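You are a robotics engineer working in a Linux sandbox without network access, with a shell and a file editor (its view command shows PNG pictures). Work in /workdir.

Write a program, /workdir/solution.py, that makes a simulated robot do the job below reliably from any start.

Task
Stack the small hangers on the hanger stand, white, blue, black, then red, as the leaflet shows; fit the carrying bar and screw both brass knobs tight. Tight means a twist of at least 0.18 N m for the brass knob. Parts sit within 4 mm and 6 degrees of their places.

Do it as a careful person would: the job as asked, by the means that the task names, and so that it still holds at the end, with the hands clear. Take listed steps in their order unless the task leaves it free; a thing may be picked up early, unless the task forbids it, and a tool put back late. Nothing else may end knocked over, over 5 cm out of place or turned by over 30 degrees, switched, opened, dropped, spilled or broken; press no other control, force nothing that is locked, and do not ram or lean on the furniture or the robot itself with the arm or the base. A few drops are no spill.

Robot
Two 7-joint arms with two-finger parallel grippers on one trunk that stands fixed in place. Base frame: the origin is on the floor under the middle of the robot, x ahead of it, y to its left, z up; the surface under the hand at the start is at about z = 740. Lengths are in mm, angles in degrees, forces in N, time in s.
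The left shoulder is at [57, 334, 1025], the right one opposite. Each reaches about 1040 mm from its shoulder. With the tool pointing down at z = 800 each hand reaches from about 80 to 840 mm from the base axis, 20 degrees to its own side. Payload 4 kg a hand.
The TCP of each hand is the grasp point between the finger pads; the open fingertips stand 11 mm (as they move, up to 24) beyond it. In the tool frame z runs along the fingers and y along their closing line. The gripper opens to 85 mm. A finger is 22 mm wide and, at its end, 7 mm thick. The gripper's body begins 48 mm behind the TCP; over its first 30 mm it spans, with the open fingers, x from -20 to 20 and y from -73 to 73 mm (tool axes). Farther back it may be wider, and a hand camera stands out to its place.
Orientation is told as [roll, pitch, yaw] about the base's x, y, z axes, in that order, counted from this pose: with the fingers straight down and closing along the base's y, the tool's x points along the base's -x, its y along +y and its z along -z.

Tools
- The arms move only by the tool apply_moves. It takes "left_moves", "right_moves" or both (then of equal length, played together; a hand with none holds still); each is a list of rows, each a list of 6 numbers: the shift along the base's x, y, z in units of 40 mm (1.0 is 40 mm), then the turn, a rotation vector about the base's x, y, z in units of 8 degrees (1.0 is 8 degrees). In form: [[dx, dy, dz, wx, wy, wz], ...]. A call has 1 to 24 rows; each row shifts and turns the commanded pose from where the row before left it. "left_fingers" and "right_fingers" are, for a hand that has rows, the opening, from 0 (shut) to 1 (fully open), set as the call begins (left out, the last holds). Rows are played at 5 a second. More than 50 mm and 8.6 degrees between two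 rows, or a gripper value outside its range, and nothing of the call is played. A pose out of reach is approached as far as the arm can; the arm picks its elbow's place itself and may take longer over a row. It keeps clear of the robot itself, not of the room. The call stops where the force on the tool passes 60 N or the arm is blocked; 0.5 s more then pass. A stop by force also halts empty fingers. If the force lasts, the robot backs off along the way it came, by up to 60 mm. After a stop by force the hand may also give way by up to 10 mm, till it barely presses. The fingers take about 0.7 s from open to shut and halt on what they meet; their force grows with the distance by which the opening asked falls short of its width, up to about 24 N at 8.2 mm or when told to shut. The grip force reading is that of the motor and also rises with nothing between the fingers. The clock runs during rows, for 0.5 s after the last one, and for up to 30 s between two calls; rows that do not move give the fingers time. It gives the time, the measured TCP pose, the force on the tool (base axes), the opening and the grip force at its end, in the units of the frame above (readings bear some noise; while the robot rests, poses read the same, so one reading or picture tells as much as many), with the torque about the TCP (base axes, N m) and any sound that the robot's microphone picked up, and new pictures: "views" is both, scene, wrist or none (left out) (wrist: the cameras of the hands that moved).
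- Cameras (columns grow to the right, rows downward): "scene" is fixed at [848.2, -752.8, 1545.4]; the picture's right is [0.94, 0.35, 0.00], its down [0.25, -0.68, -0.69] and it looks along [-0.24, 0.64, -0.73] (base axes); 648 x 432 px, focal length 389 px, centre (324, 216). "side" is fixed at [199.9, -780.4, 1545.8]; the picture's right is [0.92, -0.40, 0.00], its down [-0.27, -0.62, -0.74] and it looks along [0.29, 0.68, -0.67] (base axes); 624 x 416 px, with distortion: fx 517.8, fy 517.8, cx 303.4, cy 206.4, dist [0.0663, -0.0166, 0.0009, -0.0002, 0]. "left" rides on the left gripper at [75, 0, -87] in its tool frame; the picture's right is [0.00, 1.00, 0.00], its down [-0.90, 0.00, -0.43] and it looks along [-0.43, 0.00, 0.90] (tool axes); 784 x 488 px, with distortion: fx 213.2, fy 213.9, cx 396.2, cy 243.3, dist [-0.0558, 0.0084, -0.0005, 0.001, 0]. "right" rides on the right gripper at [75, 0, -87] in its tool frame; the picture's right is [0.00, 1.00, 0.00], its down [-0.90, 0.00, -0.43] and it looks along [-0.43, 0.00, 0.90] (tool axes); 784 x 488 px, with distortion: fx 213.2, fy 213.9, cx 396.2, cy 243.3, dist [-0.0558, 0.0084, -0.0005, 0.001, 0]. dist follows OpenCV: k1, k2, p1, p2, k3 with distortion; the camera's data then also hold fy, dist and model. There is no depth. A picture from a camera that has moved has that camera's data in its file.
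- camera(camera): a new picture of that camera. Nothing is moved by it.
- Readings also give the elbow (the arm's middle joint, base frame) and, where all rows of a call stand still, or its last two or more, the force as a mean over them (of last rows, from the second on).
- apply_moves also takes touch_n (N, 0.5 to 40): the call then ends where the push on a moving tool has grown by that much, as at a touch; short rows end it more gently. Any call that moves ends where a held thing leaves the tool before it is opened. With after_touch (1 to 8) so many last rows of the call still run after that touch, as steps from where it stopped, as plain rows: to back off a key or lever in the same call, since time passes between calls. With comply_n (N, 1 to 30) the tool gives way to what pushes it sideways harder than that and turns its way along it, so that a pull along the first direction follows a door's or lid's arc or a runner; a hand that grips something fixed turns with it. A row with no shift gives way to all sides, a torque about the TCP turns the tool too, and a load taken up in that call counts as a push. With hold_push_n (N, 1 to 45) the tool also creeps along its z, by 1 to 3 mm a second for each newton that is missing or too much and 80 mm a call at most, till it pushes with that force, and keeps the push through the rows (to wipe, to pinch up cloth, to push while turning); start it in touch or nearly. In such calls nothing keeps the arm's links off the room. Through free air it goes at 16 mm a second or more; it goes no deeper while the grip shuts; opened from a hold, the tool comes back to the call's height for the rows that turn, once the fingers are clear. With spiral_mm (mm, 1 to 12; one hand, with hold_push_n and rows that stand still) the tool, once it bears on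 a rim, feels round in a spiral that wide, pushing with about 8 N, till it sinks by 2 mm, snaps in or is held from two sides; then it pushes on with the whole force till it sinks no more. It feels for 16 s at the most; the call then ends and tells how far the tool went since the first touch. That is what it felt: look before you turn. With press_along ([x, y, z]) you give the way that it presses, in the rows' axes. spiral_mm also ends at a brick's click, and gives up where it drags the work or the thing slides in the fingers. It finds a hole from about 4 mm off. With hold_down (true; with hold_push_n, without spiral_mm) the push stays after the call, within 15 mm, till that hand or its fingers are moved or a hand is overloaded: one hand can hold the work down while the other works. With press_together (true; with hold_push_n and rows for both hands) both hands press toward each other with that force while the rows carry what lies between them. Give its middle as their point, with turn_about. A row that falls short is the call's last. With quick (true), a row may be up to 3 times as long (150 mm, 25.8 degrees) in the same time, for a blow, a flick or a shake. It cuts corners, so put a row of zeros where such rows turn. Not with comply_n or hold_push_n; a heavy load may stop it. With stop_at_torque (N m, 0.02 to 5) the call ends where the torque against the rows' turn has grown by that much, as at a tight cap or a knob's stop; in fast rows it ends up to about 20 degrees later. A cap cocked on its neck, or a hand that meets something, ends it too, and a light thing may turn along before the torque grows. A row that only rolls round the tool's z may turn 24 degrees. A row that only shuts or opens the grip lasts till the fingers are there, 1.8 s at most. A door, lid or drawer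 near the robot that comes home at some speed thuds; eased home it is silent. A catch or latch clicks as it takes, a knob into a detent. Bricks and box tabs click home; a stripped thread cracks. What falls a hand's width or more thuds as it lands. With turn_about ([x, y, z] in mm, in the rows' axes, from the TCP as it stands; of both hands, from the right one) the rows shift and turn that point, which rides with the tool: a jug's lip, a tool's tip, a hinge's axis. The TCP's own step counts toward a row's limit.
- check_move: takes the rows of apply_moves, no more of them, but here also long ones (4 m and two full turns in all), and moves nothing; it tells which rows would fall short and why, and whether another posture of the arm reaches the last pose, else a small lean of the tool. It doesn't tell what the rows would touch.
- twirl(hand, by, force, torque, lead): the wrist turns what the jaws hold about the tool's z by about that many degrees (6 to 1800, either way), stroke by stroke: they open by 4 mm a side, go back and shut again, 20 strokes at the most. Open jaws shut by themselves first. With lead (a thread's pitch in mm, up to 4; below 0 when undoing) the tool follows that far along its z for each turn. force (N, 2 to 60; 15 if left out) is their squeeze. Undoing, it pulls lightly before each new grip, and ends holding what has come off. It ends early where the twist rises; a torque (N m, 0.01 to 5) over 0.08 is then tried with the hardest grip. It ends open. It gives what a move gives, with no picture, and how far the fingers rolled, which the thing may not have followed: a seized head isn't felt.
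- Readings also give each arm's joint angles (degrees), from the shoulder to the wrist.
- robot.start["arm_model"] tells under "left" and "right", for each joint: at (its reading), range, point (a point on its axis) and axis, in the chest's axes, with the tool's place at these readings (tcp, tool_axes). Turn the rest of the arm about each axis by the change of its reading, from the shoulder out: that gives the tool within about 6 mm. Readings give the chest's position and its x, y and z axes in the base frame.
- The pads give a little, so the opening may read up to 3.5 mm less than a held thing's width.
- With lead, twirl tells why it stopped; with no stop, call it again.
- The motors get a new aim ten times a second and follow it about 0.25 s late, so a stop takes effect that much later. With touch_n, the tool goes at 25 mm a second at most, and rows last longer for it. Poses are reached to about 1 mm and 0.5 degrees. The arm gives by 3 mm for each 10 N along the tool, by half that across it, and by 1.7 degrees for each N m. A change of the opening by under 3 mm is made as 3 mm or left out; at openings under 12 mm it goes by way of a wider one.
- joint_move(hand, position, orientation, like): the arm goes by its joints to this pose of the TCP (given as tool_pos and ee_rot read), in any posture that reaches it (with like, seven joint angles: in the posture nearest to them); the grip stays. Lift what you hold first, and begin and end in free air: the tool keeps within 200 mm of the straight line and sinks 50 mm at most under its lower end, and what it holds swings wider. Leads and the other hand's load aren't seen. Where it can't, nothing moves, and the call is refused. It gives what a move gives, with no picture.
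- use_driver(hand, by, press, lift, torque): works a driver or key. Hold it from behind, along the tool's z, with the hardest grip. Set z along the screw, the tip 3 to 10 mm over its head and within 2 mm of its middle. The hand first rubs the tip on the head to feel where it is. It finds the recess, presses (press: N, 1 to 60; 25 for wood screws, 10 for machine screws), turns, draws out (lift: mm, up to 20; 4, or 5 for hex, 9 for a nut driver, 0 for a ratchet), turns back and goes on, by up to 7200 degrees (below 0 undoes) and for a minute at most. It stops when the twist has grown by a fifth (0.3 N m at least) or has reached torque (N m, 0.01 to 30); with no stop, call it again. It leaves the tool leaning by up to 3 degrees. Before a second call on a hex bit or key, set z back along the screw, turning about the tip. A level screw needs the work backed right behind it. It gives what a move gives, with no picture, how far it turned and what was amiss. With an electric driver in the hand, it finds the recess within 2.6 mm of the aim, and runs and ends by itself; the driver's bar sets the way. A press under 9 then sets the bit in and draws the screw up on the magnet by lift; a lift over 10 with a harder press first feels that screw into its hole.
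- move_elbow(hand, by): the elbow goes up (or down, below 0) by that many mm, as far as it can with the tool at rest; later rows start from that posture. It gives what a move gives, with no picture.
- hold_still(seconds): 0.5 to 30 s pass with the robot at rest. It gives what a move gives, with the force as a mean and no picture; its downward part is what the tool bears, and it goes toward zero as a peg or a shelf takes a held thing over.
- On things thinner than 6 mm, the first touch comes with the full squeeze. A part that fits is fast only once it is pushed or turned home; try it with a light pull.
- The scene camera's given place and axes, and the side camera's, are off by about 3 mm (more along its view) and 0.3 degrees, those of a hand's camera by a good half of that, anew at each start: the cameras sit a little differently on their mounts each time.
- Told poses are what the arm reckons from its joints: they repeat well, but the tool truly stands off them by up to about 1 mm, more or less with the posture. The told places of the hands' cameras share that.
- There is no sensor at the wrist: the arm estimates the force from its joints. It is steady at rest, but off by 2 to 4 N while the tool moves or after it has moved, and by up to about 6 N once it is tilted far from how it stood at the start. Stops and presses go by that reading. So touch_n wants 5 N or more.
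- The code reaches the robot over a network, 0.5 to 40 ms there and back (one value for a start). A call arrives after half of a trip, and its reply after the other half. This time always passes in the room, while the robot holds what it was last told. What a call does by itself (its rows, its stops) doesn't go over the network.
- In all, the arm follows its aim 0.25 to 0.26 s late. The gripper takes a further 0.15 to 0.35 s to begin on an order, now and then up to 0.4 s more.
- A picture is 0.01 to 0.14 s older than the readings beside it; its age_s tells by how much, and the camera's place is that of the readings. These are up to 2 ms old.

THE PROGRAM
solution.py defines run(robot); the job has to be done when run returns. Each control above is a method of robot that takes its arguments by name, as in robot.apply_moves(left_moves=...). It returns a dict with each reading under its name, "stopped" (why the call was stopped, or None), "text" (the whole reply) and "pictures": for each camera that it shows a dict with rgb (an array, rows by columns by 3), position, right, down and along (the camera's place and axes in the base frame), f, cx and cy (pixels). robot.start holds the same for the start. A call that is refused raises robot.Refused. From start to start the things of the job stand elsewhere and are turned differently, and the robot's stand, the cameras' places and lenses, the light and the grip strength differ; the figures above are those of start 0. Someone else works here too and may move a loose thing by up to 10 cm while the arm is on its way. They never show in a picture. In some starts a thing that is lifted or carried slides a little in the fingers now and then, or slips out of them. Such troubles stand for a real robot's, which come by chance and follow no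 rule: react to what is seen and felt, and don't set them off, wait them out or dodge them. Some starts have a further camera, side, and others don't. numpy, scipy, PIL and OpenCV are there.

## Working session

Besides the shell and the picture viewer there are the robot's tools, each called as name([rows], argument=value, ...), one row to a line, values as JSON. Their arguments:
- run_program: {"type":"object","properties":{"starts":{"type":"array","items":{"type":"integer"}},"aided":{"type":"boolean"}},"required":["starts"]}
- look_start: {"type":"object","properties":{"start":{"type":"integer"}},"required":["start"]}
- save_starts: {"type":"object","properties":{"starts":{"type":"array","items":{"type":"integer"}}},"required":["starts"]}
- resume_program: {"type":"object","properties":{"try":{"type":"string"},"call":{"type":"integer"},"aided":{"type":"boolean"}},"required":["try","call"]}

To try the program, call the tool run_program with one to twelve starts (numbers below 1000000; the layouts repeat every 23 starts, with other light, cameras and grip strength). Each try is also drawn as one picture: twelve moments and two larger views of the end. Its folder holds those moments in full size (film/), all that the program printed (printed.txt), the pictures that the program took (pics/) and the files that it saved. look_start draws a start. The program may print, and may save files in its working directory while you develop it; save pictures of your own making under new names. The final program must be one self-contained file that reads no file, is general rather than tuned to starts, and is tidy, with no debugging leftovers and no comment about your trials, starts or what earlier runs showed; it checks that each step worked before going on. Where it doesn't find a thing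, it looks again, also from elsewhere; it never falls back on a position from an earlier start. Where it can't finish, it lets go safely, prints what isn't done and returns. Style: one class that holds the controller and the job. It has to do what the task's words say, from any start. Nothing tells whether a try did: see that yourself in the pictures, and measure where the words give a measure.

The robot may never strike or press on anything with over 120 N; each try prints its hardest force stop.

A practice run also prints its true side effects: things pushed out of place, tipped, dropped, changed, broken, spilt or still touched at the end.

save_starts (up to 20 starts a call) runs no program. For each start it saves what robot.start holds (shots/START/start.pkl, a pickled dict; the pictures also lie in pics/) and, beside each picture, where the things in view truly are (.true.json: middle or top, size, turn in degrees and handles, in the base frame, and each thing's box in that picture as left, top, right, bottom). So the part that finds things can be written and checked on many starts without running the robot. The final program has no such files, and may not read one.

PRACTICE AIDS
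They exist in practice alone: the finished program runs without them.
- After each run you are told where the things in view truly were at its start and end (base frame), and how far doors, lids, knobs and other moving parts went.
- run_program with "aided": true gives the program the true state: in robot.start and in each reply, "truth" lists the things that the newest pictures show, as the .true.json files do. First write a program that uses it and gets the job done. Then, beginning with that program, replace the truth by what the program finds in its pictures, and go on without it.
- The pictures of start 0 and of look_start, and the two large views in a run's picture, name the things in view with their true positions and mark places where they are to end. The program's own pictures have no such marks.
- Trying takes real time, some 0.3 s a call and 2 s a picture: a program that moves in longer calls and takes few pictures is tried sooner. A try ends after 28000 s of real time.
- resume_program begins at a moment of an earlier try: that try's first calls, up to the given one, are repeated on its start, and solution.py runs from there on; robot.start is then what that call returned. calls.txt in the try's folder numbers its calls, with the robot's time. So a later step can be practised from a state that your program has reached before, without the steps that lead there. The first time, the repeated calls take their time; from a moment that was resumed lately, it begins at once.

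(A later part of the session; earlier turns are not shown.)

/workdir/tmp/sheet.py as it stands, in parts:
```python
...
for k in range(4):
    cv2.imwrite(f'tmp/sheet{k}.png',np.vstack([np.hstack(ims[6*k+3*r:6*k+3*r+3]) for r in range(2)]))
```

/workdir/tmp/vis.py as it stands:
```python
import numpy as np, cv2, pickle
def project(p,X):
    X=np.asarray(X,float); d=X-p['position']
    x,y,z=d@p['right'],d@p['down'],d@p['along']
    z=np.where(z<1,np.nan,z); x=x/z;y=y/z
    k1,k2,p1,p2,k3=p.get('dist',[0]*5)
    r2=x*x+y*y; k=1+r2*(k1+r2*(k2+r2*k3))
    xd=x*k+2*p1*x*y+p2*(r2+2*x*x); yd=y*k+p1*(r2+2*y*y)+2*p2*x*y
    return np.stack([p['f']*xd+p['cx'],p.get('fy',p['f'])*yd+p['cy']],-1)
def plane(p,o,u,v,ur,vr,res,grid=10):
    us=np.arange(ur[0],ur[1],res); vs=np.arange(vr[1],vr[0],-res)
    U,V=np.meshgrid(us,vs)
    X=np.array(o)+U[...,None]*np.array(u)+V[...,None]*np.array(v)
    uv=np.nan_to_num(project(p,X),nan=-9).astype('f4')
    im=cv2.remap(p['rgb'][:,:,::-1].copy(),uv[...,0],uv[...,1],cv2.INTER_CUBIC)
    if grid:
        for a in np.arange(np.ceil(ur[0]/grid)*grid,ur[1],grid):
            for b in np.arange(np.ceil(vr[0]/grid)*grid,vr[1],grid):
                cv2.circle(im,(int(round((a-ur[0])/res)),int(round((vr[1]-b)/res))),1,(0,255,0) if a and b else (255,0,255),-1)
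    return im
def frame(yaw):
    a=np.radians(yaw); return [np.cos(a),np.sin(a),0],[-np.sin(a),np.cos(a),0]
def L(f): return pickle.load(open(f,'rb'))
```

View /workdir/tmp/a.png

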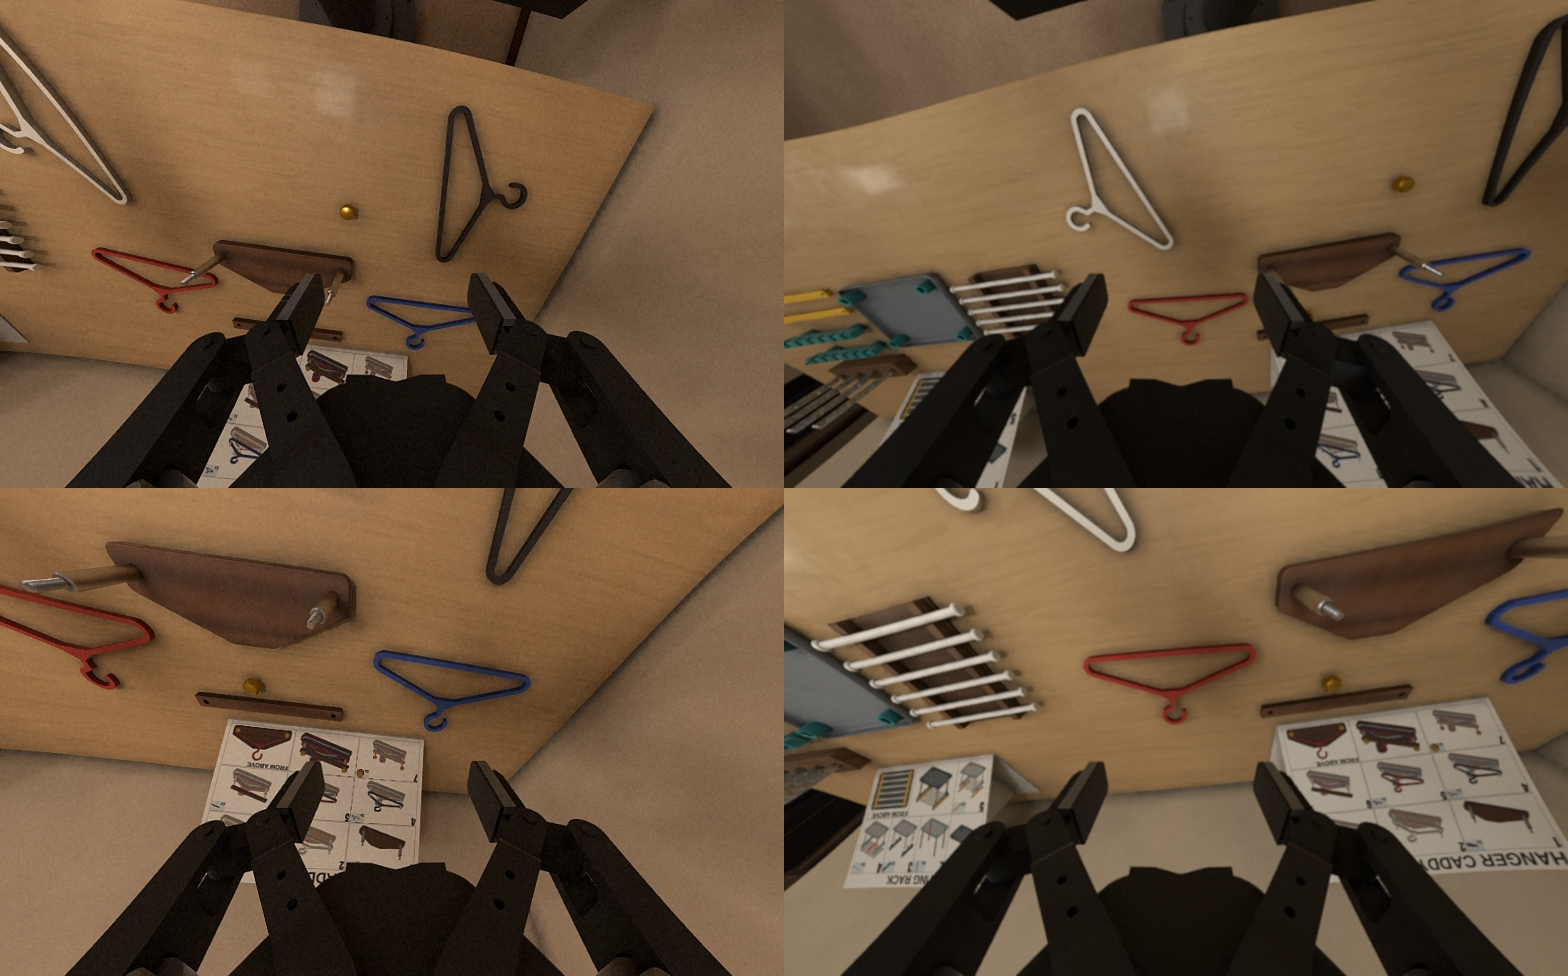

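run_program(starts=[12,13,14,15,16,17,18,19,20,21,22], aided=true)

```text
start 12: the program ran to its end; ended at 9 s after 4 calls; force stops 0; side effects: none; picture: runs/013_start12/film.png
truly, at the start (base frame, mm): hanger stand middle [693.0, 30.0, 800.0], turned 88.0 degrees; small hanger middle [482.0, -228.0, 745.0], turned -6.0 degrees; small hanger middle [747.0, 355.0, 745.0], turned -90.0 degrees; small hanger middle [433.0, 393.0, 745.0], turned 89.0 degrees; small hanger middle [774.0, -304.0, 745.0], turned -73.0 degrees; carrying bar middle [813.0, 26.0, 746.0], turned -91.0 degrees; brass knob middle [563.0, 70.0, 751.0], turned 82.0 degrees; brass knob middle [556.0, -23.0, 751.0], turned 72.0 degrees
truly, at the end (base frame, mm): hanger stand middle [693.0, 30.0, 800.0], turned 88.0 degrees; small hanger middle [482.0, -228.0, 745.0], turned -6.0 degrees; small hanger middle [747.0, 355.0, 745.0], turned -90.0 degrees; small hanger middle [433.0, 393.0, 745.0], turned 89.0 degrees; small hanger middle [774.0, -304.0, 745.0], turned -73.0 degrees; carrying bar middle [813.0, 26.0, 746.0], turned -91.0 degrees; brass knob middle [563.0, 70.0, 751.0], turned 82.0 degrees; brass knob middle [556.0, -23.0, 751.0], turned 72.0 degrees; leaflet middle [943.0, 98.0, 873.0], turned -91.0 degrees
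[-30.4, 30.4, -68.8, 87.2, 28.4, 81.9, 130.3] [-15.9, 20.3, -39.4, 87.8, 12.9, 76.6, 145.1] None
[-16.4, 42.0, -56.9, 73.5, 50.3, 69.1, 128.1] [-5.8, 34.5, -31.9, 74.1, 31.2, 60.6, 139.3] None
grip 25.3 27.8

start 13: the program ran to its end; ended at 8 s after 4 calls; force stops 0; side effects: none; picture: runs/013_start13/film.png
truly, at the start (base frame, mm): hanger stand middle [611.0, 101.0, 800.0], turned -94.0 degrees; small hanger middle [454.0, -302.0, 745.0], turned 161.0 degrees; small hanger middle [746.0, 429.0, 745.0], turned -83.0 degrees; small hanger middle [463.0, 493.0, 745.0], turned 62.0 degrees; small hanger middle [734.0, -269.0, 745.0], turned -84.0 degrees; carrying bar middle [798.0, 93.0, 746.0], turned -99.0 degrees; brass knob middle [451.0, 22.0, 751.0], turned 175.0 degrees; brass knob middle [409.0, 206.0, 751.0], turned 34.0 degrees
truly, at the end (base frame, mm): hanger stand middle [611.0, 101.0, 800.0], turned -94.0 degrees; small hanger middle [454.0, -302.0, 745.0], turned 161.0 degrees; small hanger middle [746.0, 429.0, 745.0], turned -83.0 degrees; small hanger middle [463.0, 493.0, 745.0], turned 62.0 degrees; small hanger middle [734.0, -269.0, 745.0], turned -84.0 degrees; carrying bar middle [798.0, 93.0, 746.0], turned -99.0 degrees; brass knob middle [451.0, 22.0, 751.0], turned 175.0 degrees; brass knob middle [409.0, 206.0, 751.0], turned 34.0 degrees; leaflet middle [966.0, 101.0, 873.0], turned -89.0 degrees; drying rod middle [680.0, -608.0, 763.0], turned -90.0 degrees; drying rod middle [646.0, -608.0, 763.0], turned -90.0 degrees; drying rod middle [714.0, -608.0, 763.0], turned -90.0 degrees; drying rod middle [612.0, -608.0, 763.0], turned -90.0 degrees
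[-32.0, 32.5, -73.0, 87.3, 30.9, 83.2, 127.9] [-19.9, 21.8, -46.1, 87.8, 15.9, 77.1, 142.3] None
[-17.8, 43.3, -60.5, 73.7, 52.8, 70.6, 126.7] [-8.5, 35.8, -37.3, 74.0, 35.0, 62.0, 136.9] None
grip 27.3 26.5

start 14: the program ran to its end; ended at 8 s after 4 calls; force stops 0; side effects: none; picture: runs/013_start14/film.png
truly, at the start (base frame, mm): hanger stand middle [604.0, 85.0, 800.0], turned -96.0 degrees; small hanger middle [467.0, -252.0, 745.0], turned 9.0 degrees; small hanger middle [730.0, 429.0, 745.0], turned -100.0 degrees; small hanger middle [435.0, 444.0, 745.0], turned 81.0 degrees; small hanger middle [737.0, -241.0, 745.0], turned -89.0 degrees; carrying bar middle [769.0, 105.0, 746.0], turned -88.0 degrees; brass knob middle [497.0, 89.0, 751.0], turned -115.0 degrees; brass knob middle [399.0, 88.0, 751.0], turned -141.0 degrees
truly, at the end (base frame, mm): hanger stand middle [604.0, 85.0, 800.0], turned -96.0 degrees; small hanger middle [467.0, -252.0, 745.0], turned 9.0 degrees; small hanger middle [730.0, 429.0, 745.0], turned -100.0 degrees; small hanger middle [435.0, 444.0, 745.0], turned 81.0 degrees; small hanger middle [737.0, -241.0, 745.0], turned -89.0 degrees; carrying bar middle [769.0, 105.0, 746.0], turned -88.0 degrees; brass knob middle [497.0, 89.0, 751.0], turned -115.0 degrees; brass knob middle [399.0, 88.0, 751.0], turned -141.0 degrees; leaflet middle [940.0, 7.0, 873.0], turned -91.0 degrees; drying rod middle [680.0, -608.0, 763.0], turned -90.0 degrees; drying rod middle [646.0, -608.0, 763.0], turned -90.0 degrees; drying rod middle [714.0, -608.0, 763.0], turned -90.0 degrees; drying rod middle [612.0, -608.0, 763.0], turned -90.0 degrees
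[-14.1, 19.5, -36.6, 88.0, 11.8, 76.1, 146.2] [-12.7, 19.4, -35.0, 87.8, 11.4, 76.4, 146.6] None
[-4.7, 33.8, -29.6, 74.7, 29.6, 59.4, 140.3] [-4.0, 33.7, -28.4, 74.3, 28.5, 59.7, 140.9] None
grip 23.3 24.0

start 15: the program ran to its end; ended at 9 s after 4 calls; force stops 0; side effects: none; picture: runs/013_start15/film.png
truly, at the start (base frame, mm): hanger stand middle [577.0, 36.0, 800.0], turned 5.0 degrees; small hanger middle [530.0, -371.0, 745.0], turned 173.0 degrees; small hanger middle [794.0, 342.0, 745.0], turned -87.0 degrees; small hanger middle [530.0, 321.0, 745.0], turned -11.0 degrees; small hanger middle [794.0, -354.0, 745.0], turned -100.0 degrees; carrying bar middle [842.0, 16.0, 746.0], turned -69.0 degrees; brass knob middle [461.0, -101.0, 751.0], turned -112.0 degrees; brass knob middle [625.0, -176.0, 751.0], turned 85.0 degrees
truly, at the end (base frame, mm): hanger stand middle [577.0, 36.0, 800.0], turned 5.0 degrees; small hanger middle [530.0, -371.0, 745.0], turned 173.0 degrees; small hanger middle [794.0, 342.0, 745.0], turned -87.0 degrees; small hanger middle [530.0, 321.0, 745.0], turned -11.0 degrees; small hanger middle [794.0, -354.0, 745.0], turned -100.0 degrees; carrying bar middle [842.0, 16.0, 746.0], turned -69.0 degrees; brass knob middle [461.0, -101.0, 751.0], turned -112.0 degrees; brass knob middle [625.0, -176.0, 751.0], turned 85.0 degrees
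[-11.0, 18.7, -32.0, 88.2, 10.2, 75.8, 148.0] [-20.2, 22.0, -46.8, 87.7, 16.3, 77.1, 142.1] None
[-2.8, 33.2, -25.9, 74.7, 26.9, 58.9, 141.9] [-8.7, 35.9, -37.8, 74.0, 35.4, 62.0, 136.4] None
grip 17.5 17.4

start 16: the program ran to its end; ended at 8 s after 4 calls; force stops 0; side effects: none; picture: runs/013_start16/film.png
truly, at the start (base frame, mm): hanger stand middle [610.0, -67.0, 800.0], turned -84.0 degrees; small hanger middle [544.0, -447.0, 745.0], turned -86.0 degrees; small hanger middle [736.0, 275.0, 745.0], turned -88.0 degrees; small hanger middle [437.0, 362.0, 745.0], turned -38.0 degrees; small hanger middle [753.0, -418.0, 745.0], turned -91.0 degrees; carrying bar middle [758.0, -68.0, 746.0], turned -93.0 degrees; brass knob middle [534.0, 141.0, 751.0], turned -27.0 degrees; brass knob middle [473.0, -38.0, 751.0], turned 66.0 degrees
truly, at the end (base frame, mm): hanger stand middle [610.0, -67.0, 800.0], turned -84.0 degrees; small hanger middle [544.0, -447.0, 745.0], turned -86.0 degrees; small hanger middle [736.0, 275.0, 745.0], turned -88.0 degrees; small hanger middle [437.0, 362.0, 745.0], turned -38.0 degrees; small hanger middle [753.0, -418.0, 745.0], turned -91.0 degrees; carrying bar middle [758.0, -68.0, 746.0], turned -93.0 degrees; brass knob middle [534.0, 141.0, 751.0], turned -27.0 degrees; brass knob middle [473.0, -38.0, 751.0], turned 66.0 degrees; leaflet middle [944.0, -42.0, 873.0], turned -89.0 degrees
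[-14.1, 19.5, -36.6, 88.1, 11.9, 76.1, 146.1] [-24.0, 23.9, -53.5, 87.7, 19.6, 78.1, 138.9] None
[-4.8, 34.0, -29.8, 74.3, 29.5, 59.9, 140.4] [-11.3, 37.1, -43.2, 74.3, 39.5, 63.3, 134.0] None
grip 23.1 23.3

start 17: the program ran to its end; ended at 9 s after 4 calls; force stops 0; side effects: none; picture: runs/013_start17/film.png
truly, at the start (base frame, mm): hanger stand middle [690.0, -4.0, 800.0], turned -94.0 degrees; small hanger middle [579.0, -319.0, 745.0], turned -88.0 degrees; small hanger middle [778.0, 313.0, 745.0], turned -98.0 degrees; small hanger middle [426.0, 332.0, 745.0], turned 7.0 degrees; small hanger middle [801.0, -365.0, 745.0], turned -72.0 degrees; carrying bar middle [857.0, -14.0, 746.0], turned -87.0 degrees; brass knob middle [569.0, 21.0, 751.0], turned -39.0 degrees; brass knob middle [368.0, -162.0, 751.0], turned 38.0 degrees
truly, at the end (base frame, mm): hanger stand middle [690.0, -4.0, 800.0], turned -94.0 degrees; small hanger middle [579.0, -319.0, 745.0], turned -88.0 degrees; small hanger middle [778.0, 313.0, 745.0], turned -98.0 degrees; small hanger middle [426.0, 332.0, 745.0], turned 7.0 degrees; small hanger middle [801.0, -365.0, 745.0], turned -72.0 degrees; carrying bar middle [857.0, -14.0, 746.0], turned -87.0 degrees; brass knob middle [569.0, 21.0, 751.0], turned -39.0 degrees; brass knob middle [368.0, -162.0, 751.0], turned 38.0 degrees; leaflet middle [1004.0, 70.0, 873.0], turned -92.0 degrees
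[-16.0, 20.3, -39.6, 87.9, 13.0, 76.5, 145.3] [-24.9, 24.7, -55.6, 87.5, 20.8, 78.7, 138.0] None
[-5.9, 34.6, -32.0, 74.1, 31.2, 60.5, 139.4] [-11.8, 37.8, -44.7, 73.9, 40.9, 64.1, 133.4] None
grip 19.8 22.2

start 18: the program ran to its end; ended at 8 s after 4 calls; force stops 0; side effects: none; picture: runs/013_start18/film.png
truly, at the start (base frame, mm): hanger stand middle [660.0, -54.0, 800.0], turned -91.0 degrees; small hanger middle [400.0, -339.0, 745.0], turned 159.0 degrees; small hanger middle [765.0, 269.0, 745.0], turned -105.0 degrees; small hanger middle [492.0, 290.0, 745.0], turned 67.0 degrees; small hanger middle [659.0, -397.0, 745.0], turned -91.0 degrees; carrying bar middle [784.0, -80.0, 746.0], turned -88.0 degrees; brass knob middle [570.0, -30.0, 751.0], turned 0.0 degrees; brass knob middle [529.0, -91.0, 751.0], turned -16.0 degrees
truly, at the end (base frame, mm): hanger stand middle [660.0, -54.0, 800.0], turned -91.0 degrees; small hanger middle [400.0, -339.0, 745.0], turned 159.0 degrees; small hanger middle [765.0, 269.0, 745.0], turned -105.0 degrees; small hanger middle [492.0, 290.0, 745.0], turned 67.0 degrees; small hanger middle [659.0, -397.0, 745.0], turned -91.0 degrees; carrying bar middle [784.0, -80.0, 746.0], turned -88.0 degrees; brass knob middle [570.0, -30.0, 751.0], turned 0.0 degrees; brass knob middle [529.0, -91.0, 751.0], turned -16.0 degrees; leaflet middle [969.0, -144.0, 873.0], turned -89.0 degrees
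[-13.2, 19.8, -35.7, 87.6, 11.8, 76.7, 146.4] [-33.1, 36.3, -79.4, 87.1, 35.7, 86.1, 123.4] None
[-4.2, 33.9, -28.9, 74.1, 29.0, 60.0, 140.7] [-19.5, 45.9, -66.5, 73.6, 57.5, 73.6, 124.6] None
grip 32.0 31.8

start 19: the program ran to its end; ended at 9 s after 4 calls; force stops 0; side effects: none; picture: runs/013_start19/film.png
truly, at the start (base frame, mm): hanger stand middle [514.0, 9.0, 800.0], turned 165.0 degrees; small hanger middle [415.0, -324.0, 745.0], turned -108.0 degrees; small hanger middle [784.0, 391.0, 745.0], turned -103.0 degrees; small hanger middle [427.0, 302.0, 745.0], turned 126.0 degrees; small hanger middle [749.0, -355.0, 745.0], turned -86.0 degrees; carrying bar middle [739.0, 1.0, 746.0], turned -79.0 degrees; brass knob middle [532.0, -125.0, 751.0], turned 90.0 degrees; brass knob middle [602.0, -287.0, 751.0], turned 83.0 degrees
truly, at the end (base frame, mm): hanger stand middle [514.0, 9.0, 800.0], turned 165.0 degrees; small hanger middle [415.0, -324.0, 745.0], turned -108.0 degrees; small hanger middle [784.0, 391.0, 745.0], turned -103.0 degrees; small hanger middle [427.0, 302.0, 745.0], turned 126.0 degrees; small hanger middle [749.0, -355.0, 745.0], turned -86.0 degrees; carrying bar middle [739.0, 1.0, 746.0], turned -79.0 degrees; brass knob middle [532.0, -125.0, 751.0], turned 90.0 degrees; brass knob middle [602.0, -287.0, 751.0], turned 83.0 degrees; leaflet middle [964.0, -16.0, 873.0], turned -87.0 degrees
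[-32.1, 32.7, -73.7, 87.5, 31.6, 83.3, 127.5] [-19.7, 21.8, -46.0, 87.6, 16.0, 77.4, 142.3] None
[-17.8, 43.6, -61.1, 73.5, 53.3, 71.1, 126.5] [-8.5, 35.6, -37.2, 74.2, 35.1, 61.7, 136.8] None
grip 35.5 33.3

start 20: the program ran to its end; ended at 8 s after 4 calls; force stops 0; side effects: none; picture: runs/013_start20/film.png
truly, at the start (base frame, mm): hanger stand middle [619.0, 48.0, 800.0], turned -90.0 degrees; small hanger middle [423.0, -174.0, 745.0], turned 80.0 degrees; small hanger middle [731.0, 355.0, 745.0], turned -87.0 degrees; small hanger middle [382.0, 345.0, 745.0], turned 83.0 degrees; small hanger middle [659.0, -347.0, 745.0], turned -107.0 degrees; carrying bar middle [759.0, -8.0, 746.0], turned -76.0 degrees; brass knob middle [497.0, 28.0, 751.0], turned 128.0 degrees; brass knob middle [491.0, 122.0, 751.0], turned 173.0 degrees
truly, at the end (base frame, mm): hanger stand middle [619.0, 48.0, 800.0], turned -90.0 degrees; small hanger middle [423.0, -174.0, 745.0], turned 80.0 degrees; small hanger middle [731.0, 355.0, 745.0], turned -87.0 degrees; small hanger middle [382.0, 345.0, 745.0], turned 83.0 degrees; small hanger middle [659.0, -347.0, 745.0], turned -107.0 degrees; carrying bar middle [759.0, -8.0, 746.0], turned -76.0 degrees; brass knob middle [497.0, 28.0, 751.0], turned 128.0 degrees; brass knob middle [491.0, 122.0, 751.0], turned 173.0 degrees; leaflet middle [957.0, 49.0, 873.0], turned -93.0 degrees
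[-6.6, 18.1, -25.9, 88.0, 8.1, 75.9, 149.7] [-12.0, 19.0, -33.3, 87.9, 10.4, 76.1, 147.6] None
[0.1, 32.6, -20.8, 74.4, 23.4, 58.3, 144.3] [-3.2, 33.5, -26.8, 74.3, 27.6, 59.4, 141.4] None
grip 28.6 31.0

start 21: the program ran to its end; ended at 9 s after 4 calls; force stops 0; side effects: none; picture: runs/013_start21/film.png
truly, at the start (base frame, mm): hanger stand middle [688.0, -23.0, 800.0], turned -93.0 degrees; small hanger middle [500.0, -350.0, 745.0], turned 137.0 degrees; small hanger middle [794.0, 310.0, 745.0], turned -90.0 degrees; small hanger middle [533.0, 305.0, 745.0], turned -43.0 degrees; small hanger middle [768.0, -336.0, 745.0], turned -85.0 degrees; carrying bar middle [813.0, 0.0, 746.0], turned -101.0 degrees; brass knob middle [577.0, 84.0, 751.0], turned -113.0 degrees; brass knob middle [561.0, -54.0, 751.0], turned -175.0 degrees
truly, at the end (base frame, mm): hanger stand middle [688.0, -23.0, 800.0], turned -93.0 degrees; small hanger middle [500.0, -350.0, 745.0], turned 137.0 degrees; small hanger middle [794.0, 310.0, 745.0], turned -90.0 degrees; small hanger middle [533.0, 305.0, 745.0], turned -43.0 degrees; small hanger middle [768.0, -336.0, 745.0], turned -85.0 degrees; carrying bar middle [813.0, 0.0, 746.0], turned -101.0 degrees; brass knob middle [577.0, 84.0, 751.0], turned -113.0 degrees; brass knob middle [561.0, -54.0, 751.0], turned -175.0 degrees; leaflet middle [992.0, 29.0, 873.0], turned -90.0 degrees
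[-19.1, 21.3, -44.6, 87.9, 15.2, 76.9, 142.8] [-16.0, 20.3, -39.9, 87.9, 13.4, 76.5, 145.0] None
[-8.1, 35.3, -36.2, 74.2, 34.1, 61.4, 137.6] [-6.0, 34.6, -32.3, 74.1, 31.5, 60.7, 139.3] None
grip 32.5 23.2

start 22: the program ran to its end; ended at 8 s after 4 calls; force stops 0; side effects: none; picture: runs/013_start22/film.png
truly, at the start (base frame, mm): hanger stand middle [551.0, -27.0, 800.0], turned -173.0 degrees; small hanger middle [462.0, -201.0, 745.0], turned 1.0 degrees; small hanger middle [750.0, 358.0, 745.0], turned -89.0 degrees; small hanger middle [473.0, 375.0, 745.0], turned 9.0 degrees; small hanger middle [774.0, -278.0, 745.0], turned -86.0 degrees; carrying bar middle [784.0, 30.0, 746.0], turned -104.0 degrees; brass knob middle [492.0, 90.0, 751.0], turned -83.0 degrees; brass knob middle [545.0, 84.0, 751.0], turned -142.0 degrees
truly, at the end (base frame, mm): hanger stand middle [551.0, -27.0, 800.0], turned -173.0 degrees; small hanger middle [462.0, -201.0, 745.0], turned 1.0 degrees; small hanger middle [750.0, 358.0, 745.0], turned -89.0 degrees; small hanger middle [473.0, 375.0, 745.0], turned 9.0 degrees; small hanger middle [774.0, -278.0, 745.0], turned -86.0 degrees; carrying bar middle [784.0, 30.0, 746.0], turned -104.0 degrees; brass knob middle [492.0, 90.0, 751.0], turned -83.0 degrees; brass knob middle [545.0, 84.0, 751.0], turned -142.0 degrees; leaflet middle [960.0, 126.0, 873.0], turned -89.0 degrees
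[-16.8, 20.7, -41.4, 87.7, 14.2, 76.9, 144.0] [-16.6, 20.7, -40.6, 87.6, 13.5, 76.9, 144.9] None
[-6.7, 34.8, -33.6, 74.1, 32.2, 61.0, 138.6] [-6.5, 34.7, -32.9, 74.1, 31.8, 60.7, 139.1] None
grip 31.3 23.7
```

```bash
cd /workdir; for s in $(seq 12 22); do cp -r runs/013_start$s runs/012_start$s; done; ls runs/003_start0 runs/004_start0 runs/005_start0 runs/006_start0 runs/007_start0; python3 - <<'E'
import sys; sys.path.insert(0,'tmp')
from vis import *
import numpy as np
def mask(p):
    m=np.full(p['rgb'].shape[:2],255,np.uint8)
    cv2.fillPoly(m,[np.array([(290,255),(500,255),(600,330),(735,488),(60,488),(195,330)])],0)
    return m
tiles=[]
for s in range(23):
    xs=np.arange(1050,230,-2.5); ys=np.arange(750,-700,-2.5)
    X=np.stack(np.broadcast_arrays(xs[:,None],ys[None,:],748.),-1)
    best=np.zeros(X.shape[:2]); out=np.zeros(X.shape,np.uint8)
    for v in('v1','v2'):
        r=L(f'runs/012_start{s}/{v}.pkl')
        for h in('left','right'):
            p=r['pictures'][h]
            uv=np.nan_to_num(project(p,X),nan=-9).astype('f4')
            im=cv2.remap(p['rgb'],uv[...,0],uv[...,1],cv2.INTER_LINEAR)
            m=cv2.remap(mask(p),uv[...,0],uv[...,1],cv2.INTER_NEAREST)>0
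            d=X-p['position']; w=(-d[...,2])/np.linalg.norm(d,axis=-1)**2*m
            k=w>best; out[k]=im[k]; best[k]=w[k]
    cv2.putText(out,str(s),(5,20),0,.7,(255,255,255),2)
    tiles.append(out)
tiles.append(tiles[0]*0)
for k in range(2):
    cv2.imwrite(f'tmp/sheet{k}.png',np.vstack([np.hstack(tiles[12*k+3*i:12*k+3*i+3]) for i in range(4)])[:,:,::-1])
E
```

```text
runs/003_start0:
bar.pkl
bar.png
calls.txt
film
film.png
knob.pkl
knob.png
leaf1.pkl
leaf1.png
leaf2.pkl
leaf2.png
pics
printed.txt
solution.py
stand.pkl
stand.png
stand2.pkl
stand2.png
stand3.pkl
stand3.png
white.pkl
white.png

runs/004_start0:
b0.pkl
b0.png
b1.pkl
b1.png
calls.txt
film
film.png
k0.pkl
k0.png
k1.pkl
k1.png
p0.pkl
p0.png
p1.pkl
p1.png
p2.pkl
p2.png
p3.pkl
p3.png
pics
printed.txt
s0.pkl
s0.png
s1.pkl
s1.png
s2.pkl
s2.png
solution.py
w0.pkl
w0.png
w1.pkl
w1.png
w2.pkl
w2.png
w3.pkl
w3.png
w4.pkl
w4.png

runs/005_start0:
c7.pkl
c7.png
calls.txt
film
film.png
h0.pkl
h0.png
h1.pkl
h1.png
h2.pkl
h2.png
h3.pkl
h3.png
h4.pkl
h4.png
h5.pkl
h5.png
h6.pkl
h6.png
h7.pkl
h7.png
h8.pkl
h8.png
pics
printed.txt
s4.pkl
s4.png
s7.pkl
s7.png
solution.py

runs/006_start0:
b10a.pkl
b10a.png
b10b.pkl
b10b.png
b15a.pkl
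b15a.png
b15b.pkl
b15b.png
b20a.pkl
b20a.png
b20b.pkl
b20b.png
b25a.pkl
b25a.png
b25b.pkl
b25b.png
calls.txt
film
film.png
pics
printed.txt
solution.py

runs/007_start0:
calls.txt
d0.pkl
d0.png
d1.pkl
d1.png
e0.pkl
e0.png
e1.pkl
e1.png
e2.pkl
e2.png
film
film.png
k0.pkl
k0.png
k1.pkl
k1.png
k2.pkl
k2.png
pics
printed.txt
solution.py
```

View /workdir/tmp/sheet0.png

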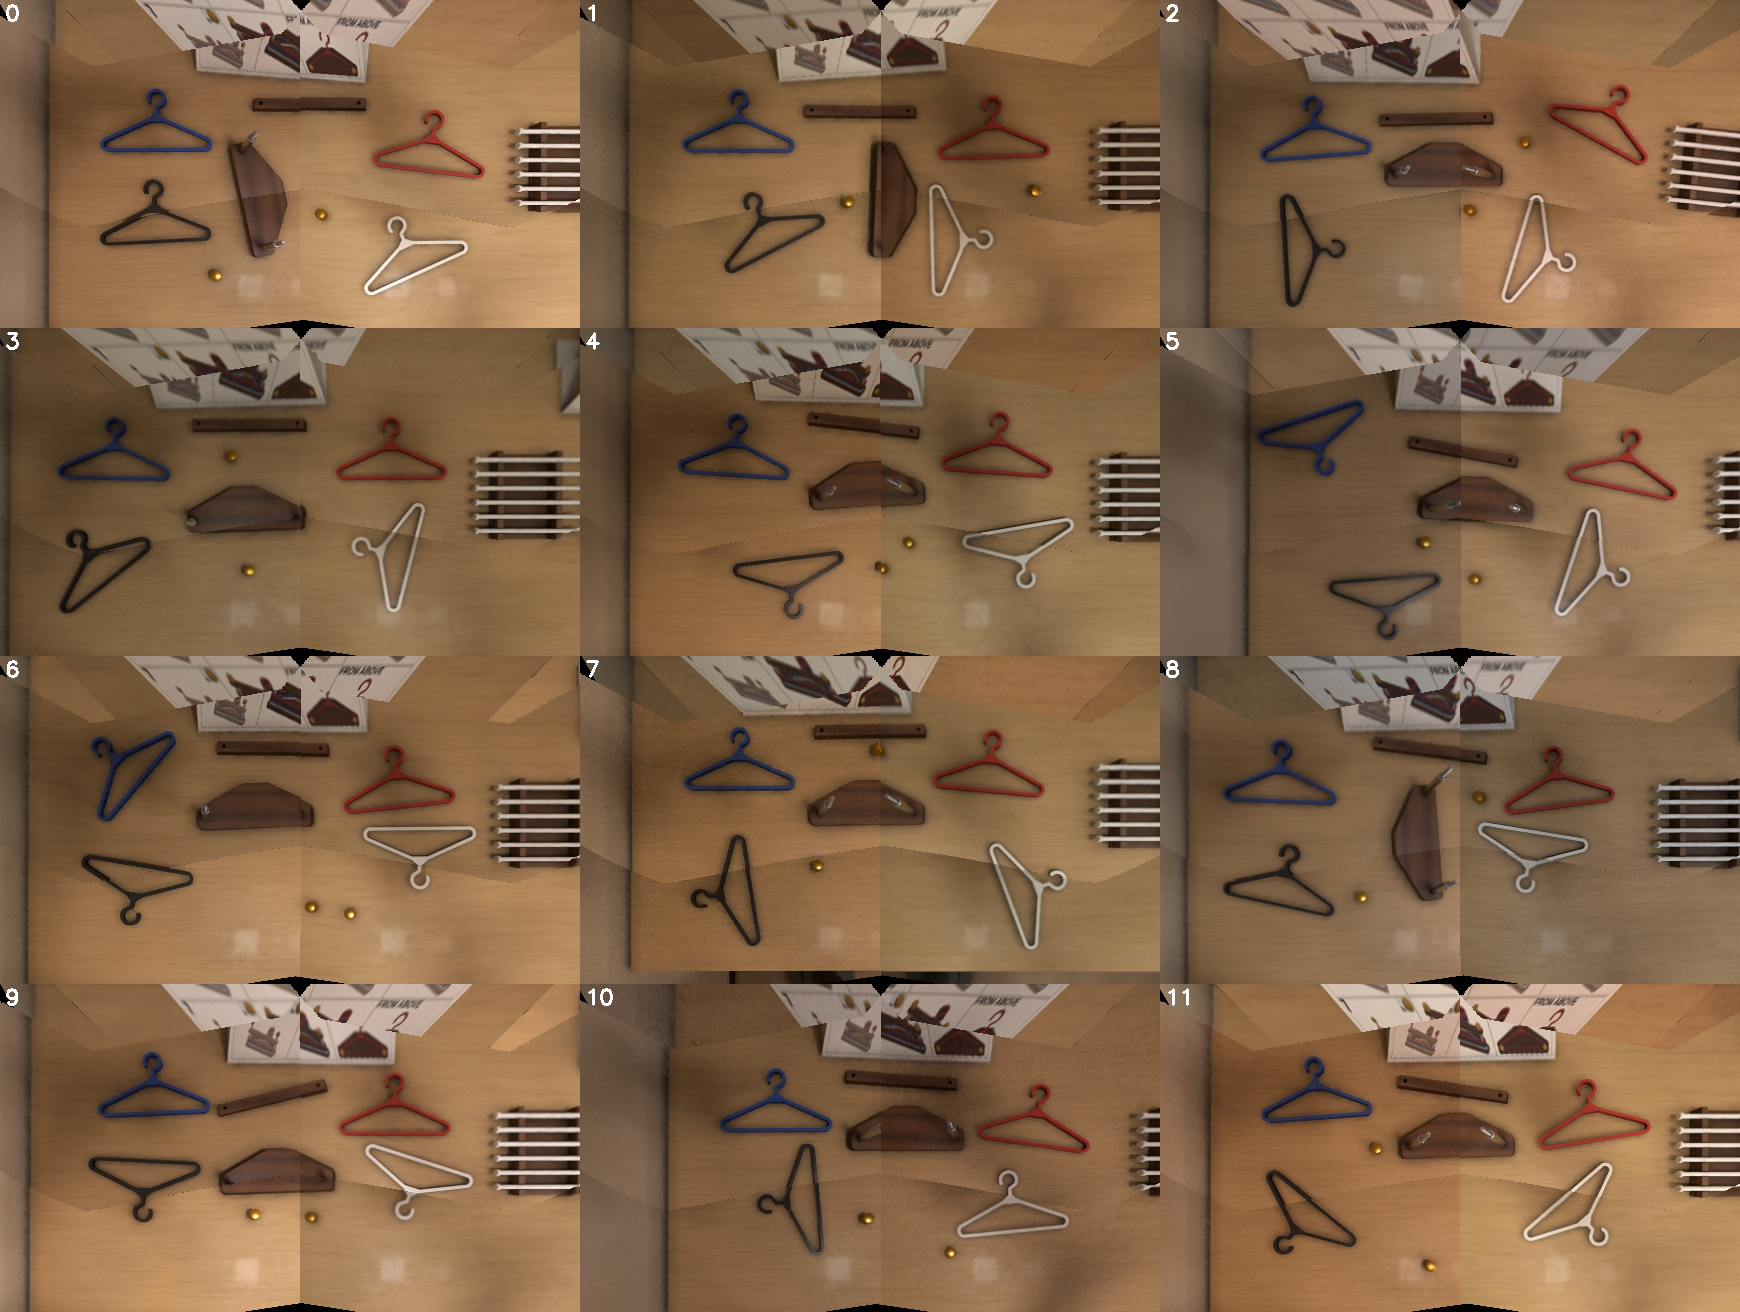

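View /workdir/tmp/sheet1.png

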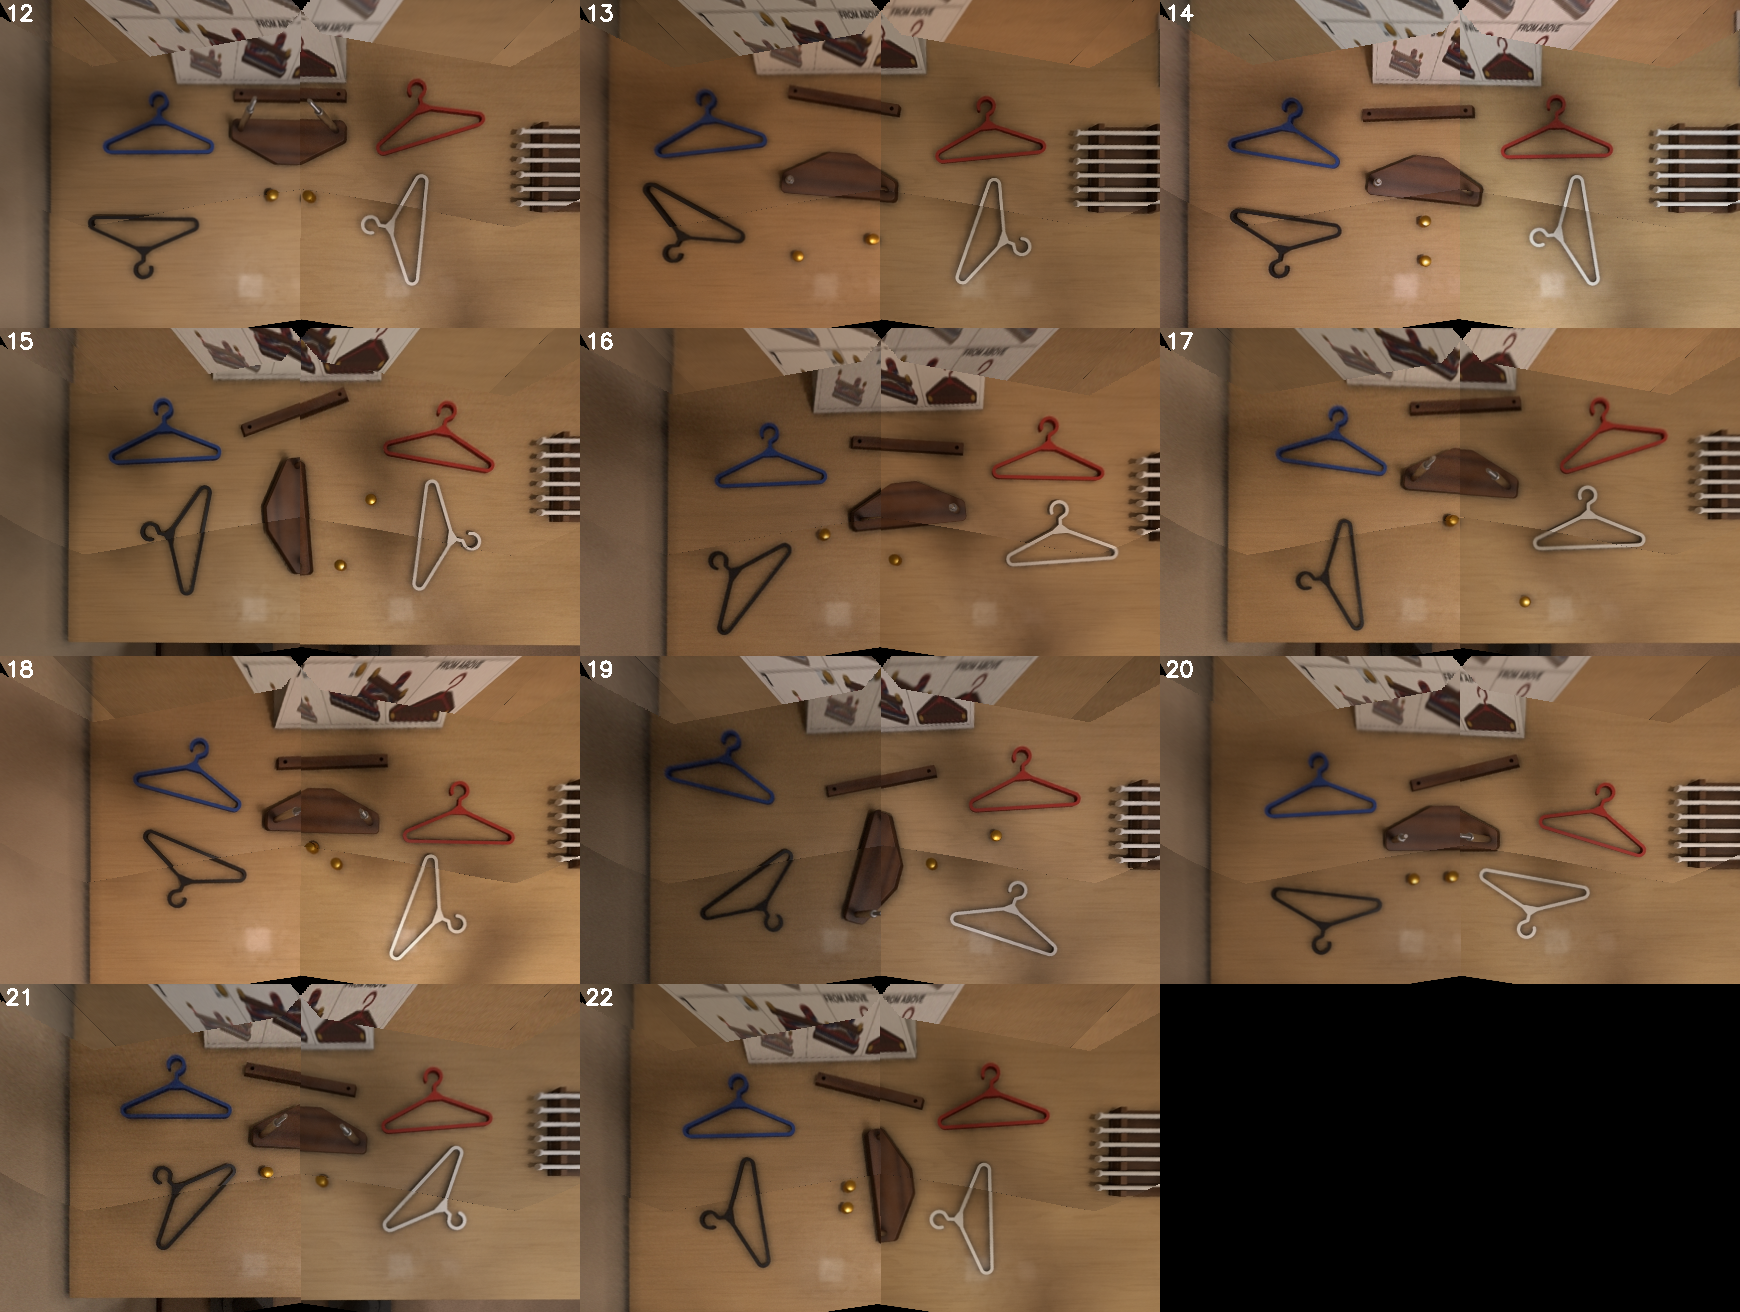

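```bash
cd /workdir; python3 - <<'E'
import sys; sys.path.insert(0,'tmp')
from vis import *
ims=[]
for s in (5,18):
    d=L(f'shots/{s}/start.pkl'); r=L(f'runs/012_start{s}/v1.pkl')
    a=cv2.resize(d['pictures']['scene']['rgb'],(732,488))
    ims.append(np.hstack([a,r['pictures']['left']['rgb']]))
    print(d['left_elbow'],r['left_elbow'],d['left_tool_pos'], d['pictures'].keys(), d['pictures']['scene']['position'])
cv2.imwrite('tmp/a.png',np.vstack(ims)[:,:,::-1])
for s in range(23):
    d=L(f'shots/{s}/start.pkl'); print(s,d['left_elbow'],d['left_tool_pos'],d['right_elbow'],d['chest position'],np.round(d['pictures']['scene']['position']),'side' in d['pictures'])
E
```

```text
[209.0, 388.1, 1414.0] [196.9, 378.9, 1420.0] [483.5, 248.4, 1040.7] dict_keys(['scene', 'right', 'left', 'side']) [  882.9 -1146.4  1758.1]
[264.0, 353.1, 1391.9] [194.0, 368.1, 1421.9] [511.8, 182.7, 991.3] dict_keys(['scene', 'right', 'left', 'side']) [ 739.5 -655.  1703.1]
0 [214.1, 446.1, 1399.0] [494.2, 302.6, 1079.0] [269.0, -362.0, 1388.9] [0.0, -0.1, 1024.8] [ 848. -753. 1545.] True
1 [148.0, 329.1, 1436.0] [423.0, 180.2, 1094.1] [260.9, -376.2, 1392.0] [0.1, -0.1, 1024.6] [  112. -1203.  2056.] True
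2 [253.9, 365.0, 1396.0] [508.7, 190.2, 1026.5] [264.1, -378.1, 1389.1] [0.1, 0.0, 1024.8] [ 494. -938. 1494.] True
3 [224.1, 473.0, 1384.9] [497.8, 333.8, 1010.8] [298.1, -299.1, 1370.1] [-0.1, 0.0, 1024.9] [ 810. -659. 1564.] True
4 [249.0, 370.9, 1398.0] [507.4, 196.6, 1045.5] [201.9, -316.3, 1420.9] [0.1, -0.1, 1024.8] [ 163. -700. 1567.] True
5 [209.0, 388.1, 1414.0] [483.5, 248.4, 1040.7] [243.0, -444.0, 1386.0] [0.1, -0.1, 1024.7] [  883. -1146.  1758.] True
6 [202.9, 353.1, 1420.1] [490.1, 234.0, 1064.0] [201.1, -317.0, 1421.0] [0.0, 0.1, 1024.8] [ 970. -478. 1678.] True
7 [301.9, 493.9, 1327.9] [549.2, 302.5, 990.1] [275.8, -353.9, 1385.0] [-0.1, -0.1, 1024.9] [ 378. -761. 1632.] True
8 [226.9, 563.0, 1333.1] [434.2, 328.5, 1059.3] [200.2, -305.0, 1421.1] [-0.0, -0.0, 1024.7] [ 152. -895. 1836.] True
9 [245.1, 449.8, 1383.9] [518.0, 298.7, 1034.3] [248.9, -409.9, 1392.0] [-0.0, -0.2, 1024.8] [ 978.  482. 1706.] True
10 [252.0, 324.9, 1399.0] [516.7, 168.4, 1025.4] [213.1, -489.2, 1383.0] [0.0, 0.2, 1024.9] [  113. -1172.  1689.] True
11 [298.9, 471.0, 1340.8] [529.5, 258.4, 1012.9] [262.0, -389.2, 1389.2] [-0.1, 0.0, 1024.8] [  150. -1060.  1704.] True
12 [259.0, 486.8, 1360.9] [522.2, 318.2, 1028.8] [190.2, -353.0, 1424.0] [-0.0, -0.2, 1024.6] [  204. -1097.  1644.] True
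13 [247.2, 485.9, 1368.0] [496.9, 295.4, 1052.9] [276.9, -373.3, 1382.9] [0.1, 0.1, 1024.9] [ 446. -883. 1944.] True
14 [213.9, 380.0, 1412.8] [483.2, 248.6, 1006.6] [297.0, -316.0, 1372.3] [-0.2, -0.1, 1024.7] [ 902. -651. 1534.] True
15 [259.9, 339.1, 1395.1] [516.2, 169.2, 1014.1] [270.2, -367.1, 1387.0] [0.1, -0.0, 1024.8] [ 212. -847. 1486.] True
16 [274.1, 339.0, 1386.9] [522.1, 153.0, 1023.2] [247.9, -404.0, 1394.1] [0.0, 0.1, 1024.8] [  107. -1180.  1684.] True
17 [244.2, 376.1, 1401.0] [497.7, 217.4, 993.6] [237.9, -424.9, 1393.9] [-0.1, 0.1, 1024.8] [  869. -1230.  1618.] True
18 [264.0, 353.1, 1391.9] [511.8, 182.7, 991.3] [254.0, -505.9, 1354.0] [-0.1, 0.0, 1024.6] [ 740. -655. 1703.] True
19 [280.0, 460.0, 1359.0] [492.0, 230.4, 1009.4] [274.0, -366.2, 1385.0] [-0.2, -0.1, 1024.7] [ 156.  458. 1788.] True
20 [202.9, 352.1, 1419.8] [490.8, 232.6, 1070.3] [212.0, -328.9, 1417.1] [0.2, 0.0, 1024.7] [ 171. -711. 1578.] True
21 [266.1, 368.0, 1389.9] [513.1, 179.7, 1026.5] [186.0, -353.8, 1425.1] [-0.0, -0.2, 1024.8] [ 264. -934. 1872.] True
22 [254.9, 374.1, 1394.9] [503.3, 204.0, 993.8] [178.9, -355.9, 1428.1] [0.2, -0.0, 1024.9] [ 954. -574. 1651.] True
```

View /workdir/tmp/a.png

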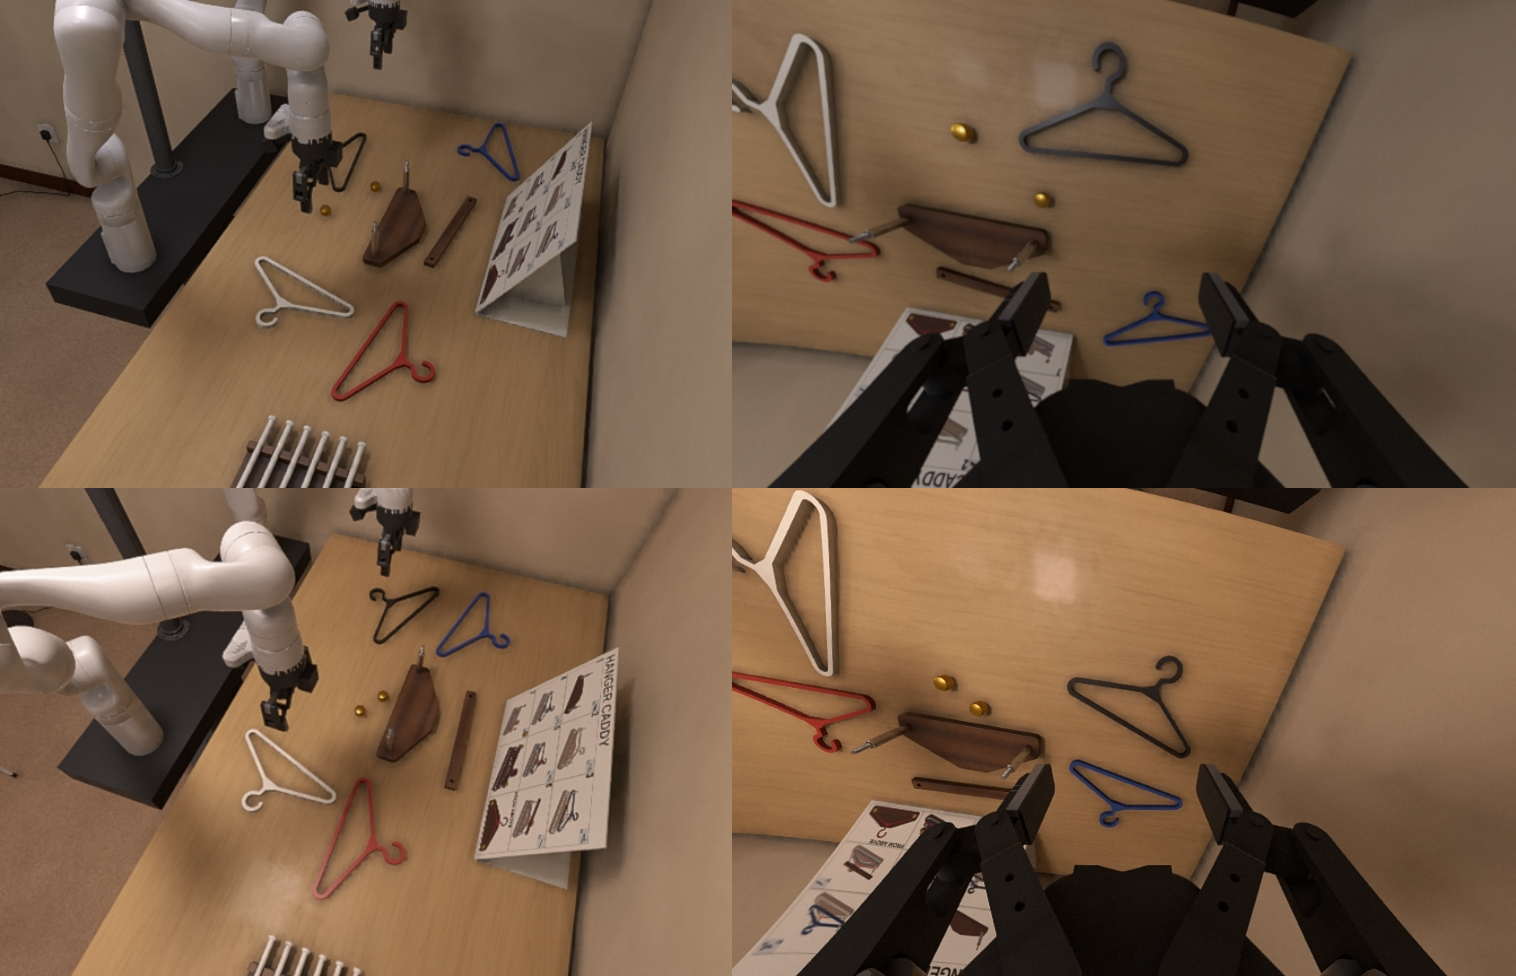

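```bash
cd /workdir; python3 - <<'E'
import sys; sys.path.insert(0,'tmp')
from vis import *
fs=['005_start0/h1','005_start0/h3','005_start0/h5','005_start0/h7','007_start0/e0','007_start0/k1']
ims=[]
for f in fs:
    p=L(f'runs/{f}.pkl'); im=p['rgb'].copy(); cv2.putText(im,f+str(p['tool']),(5,480),0,.45,(255,255,255),1); ims.append(im)
cv2.imwrite('tmp/a.png',np.vstack([np.hstack(ims[i:i+2]) for i in (0,2,4)])[:,:,::-1])
E
```

```text
(no output)
```

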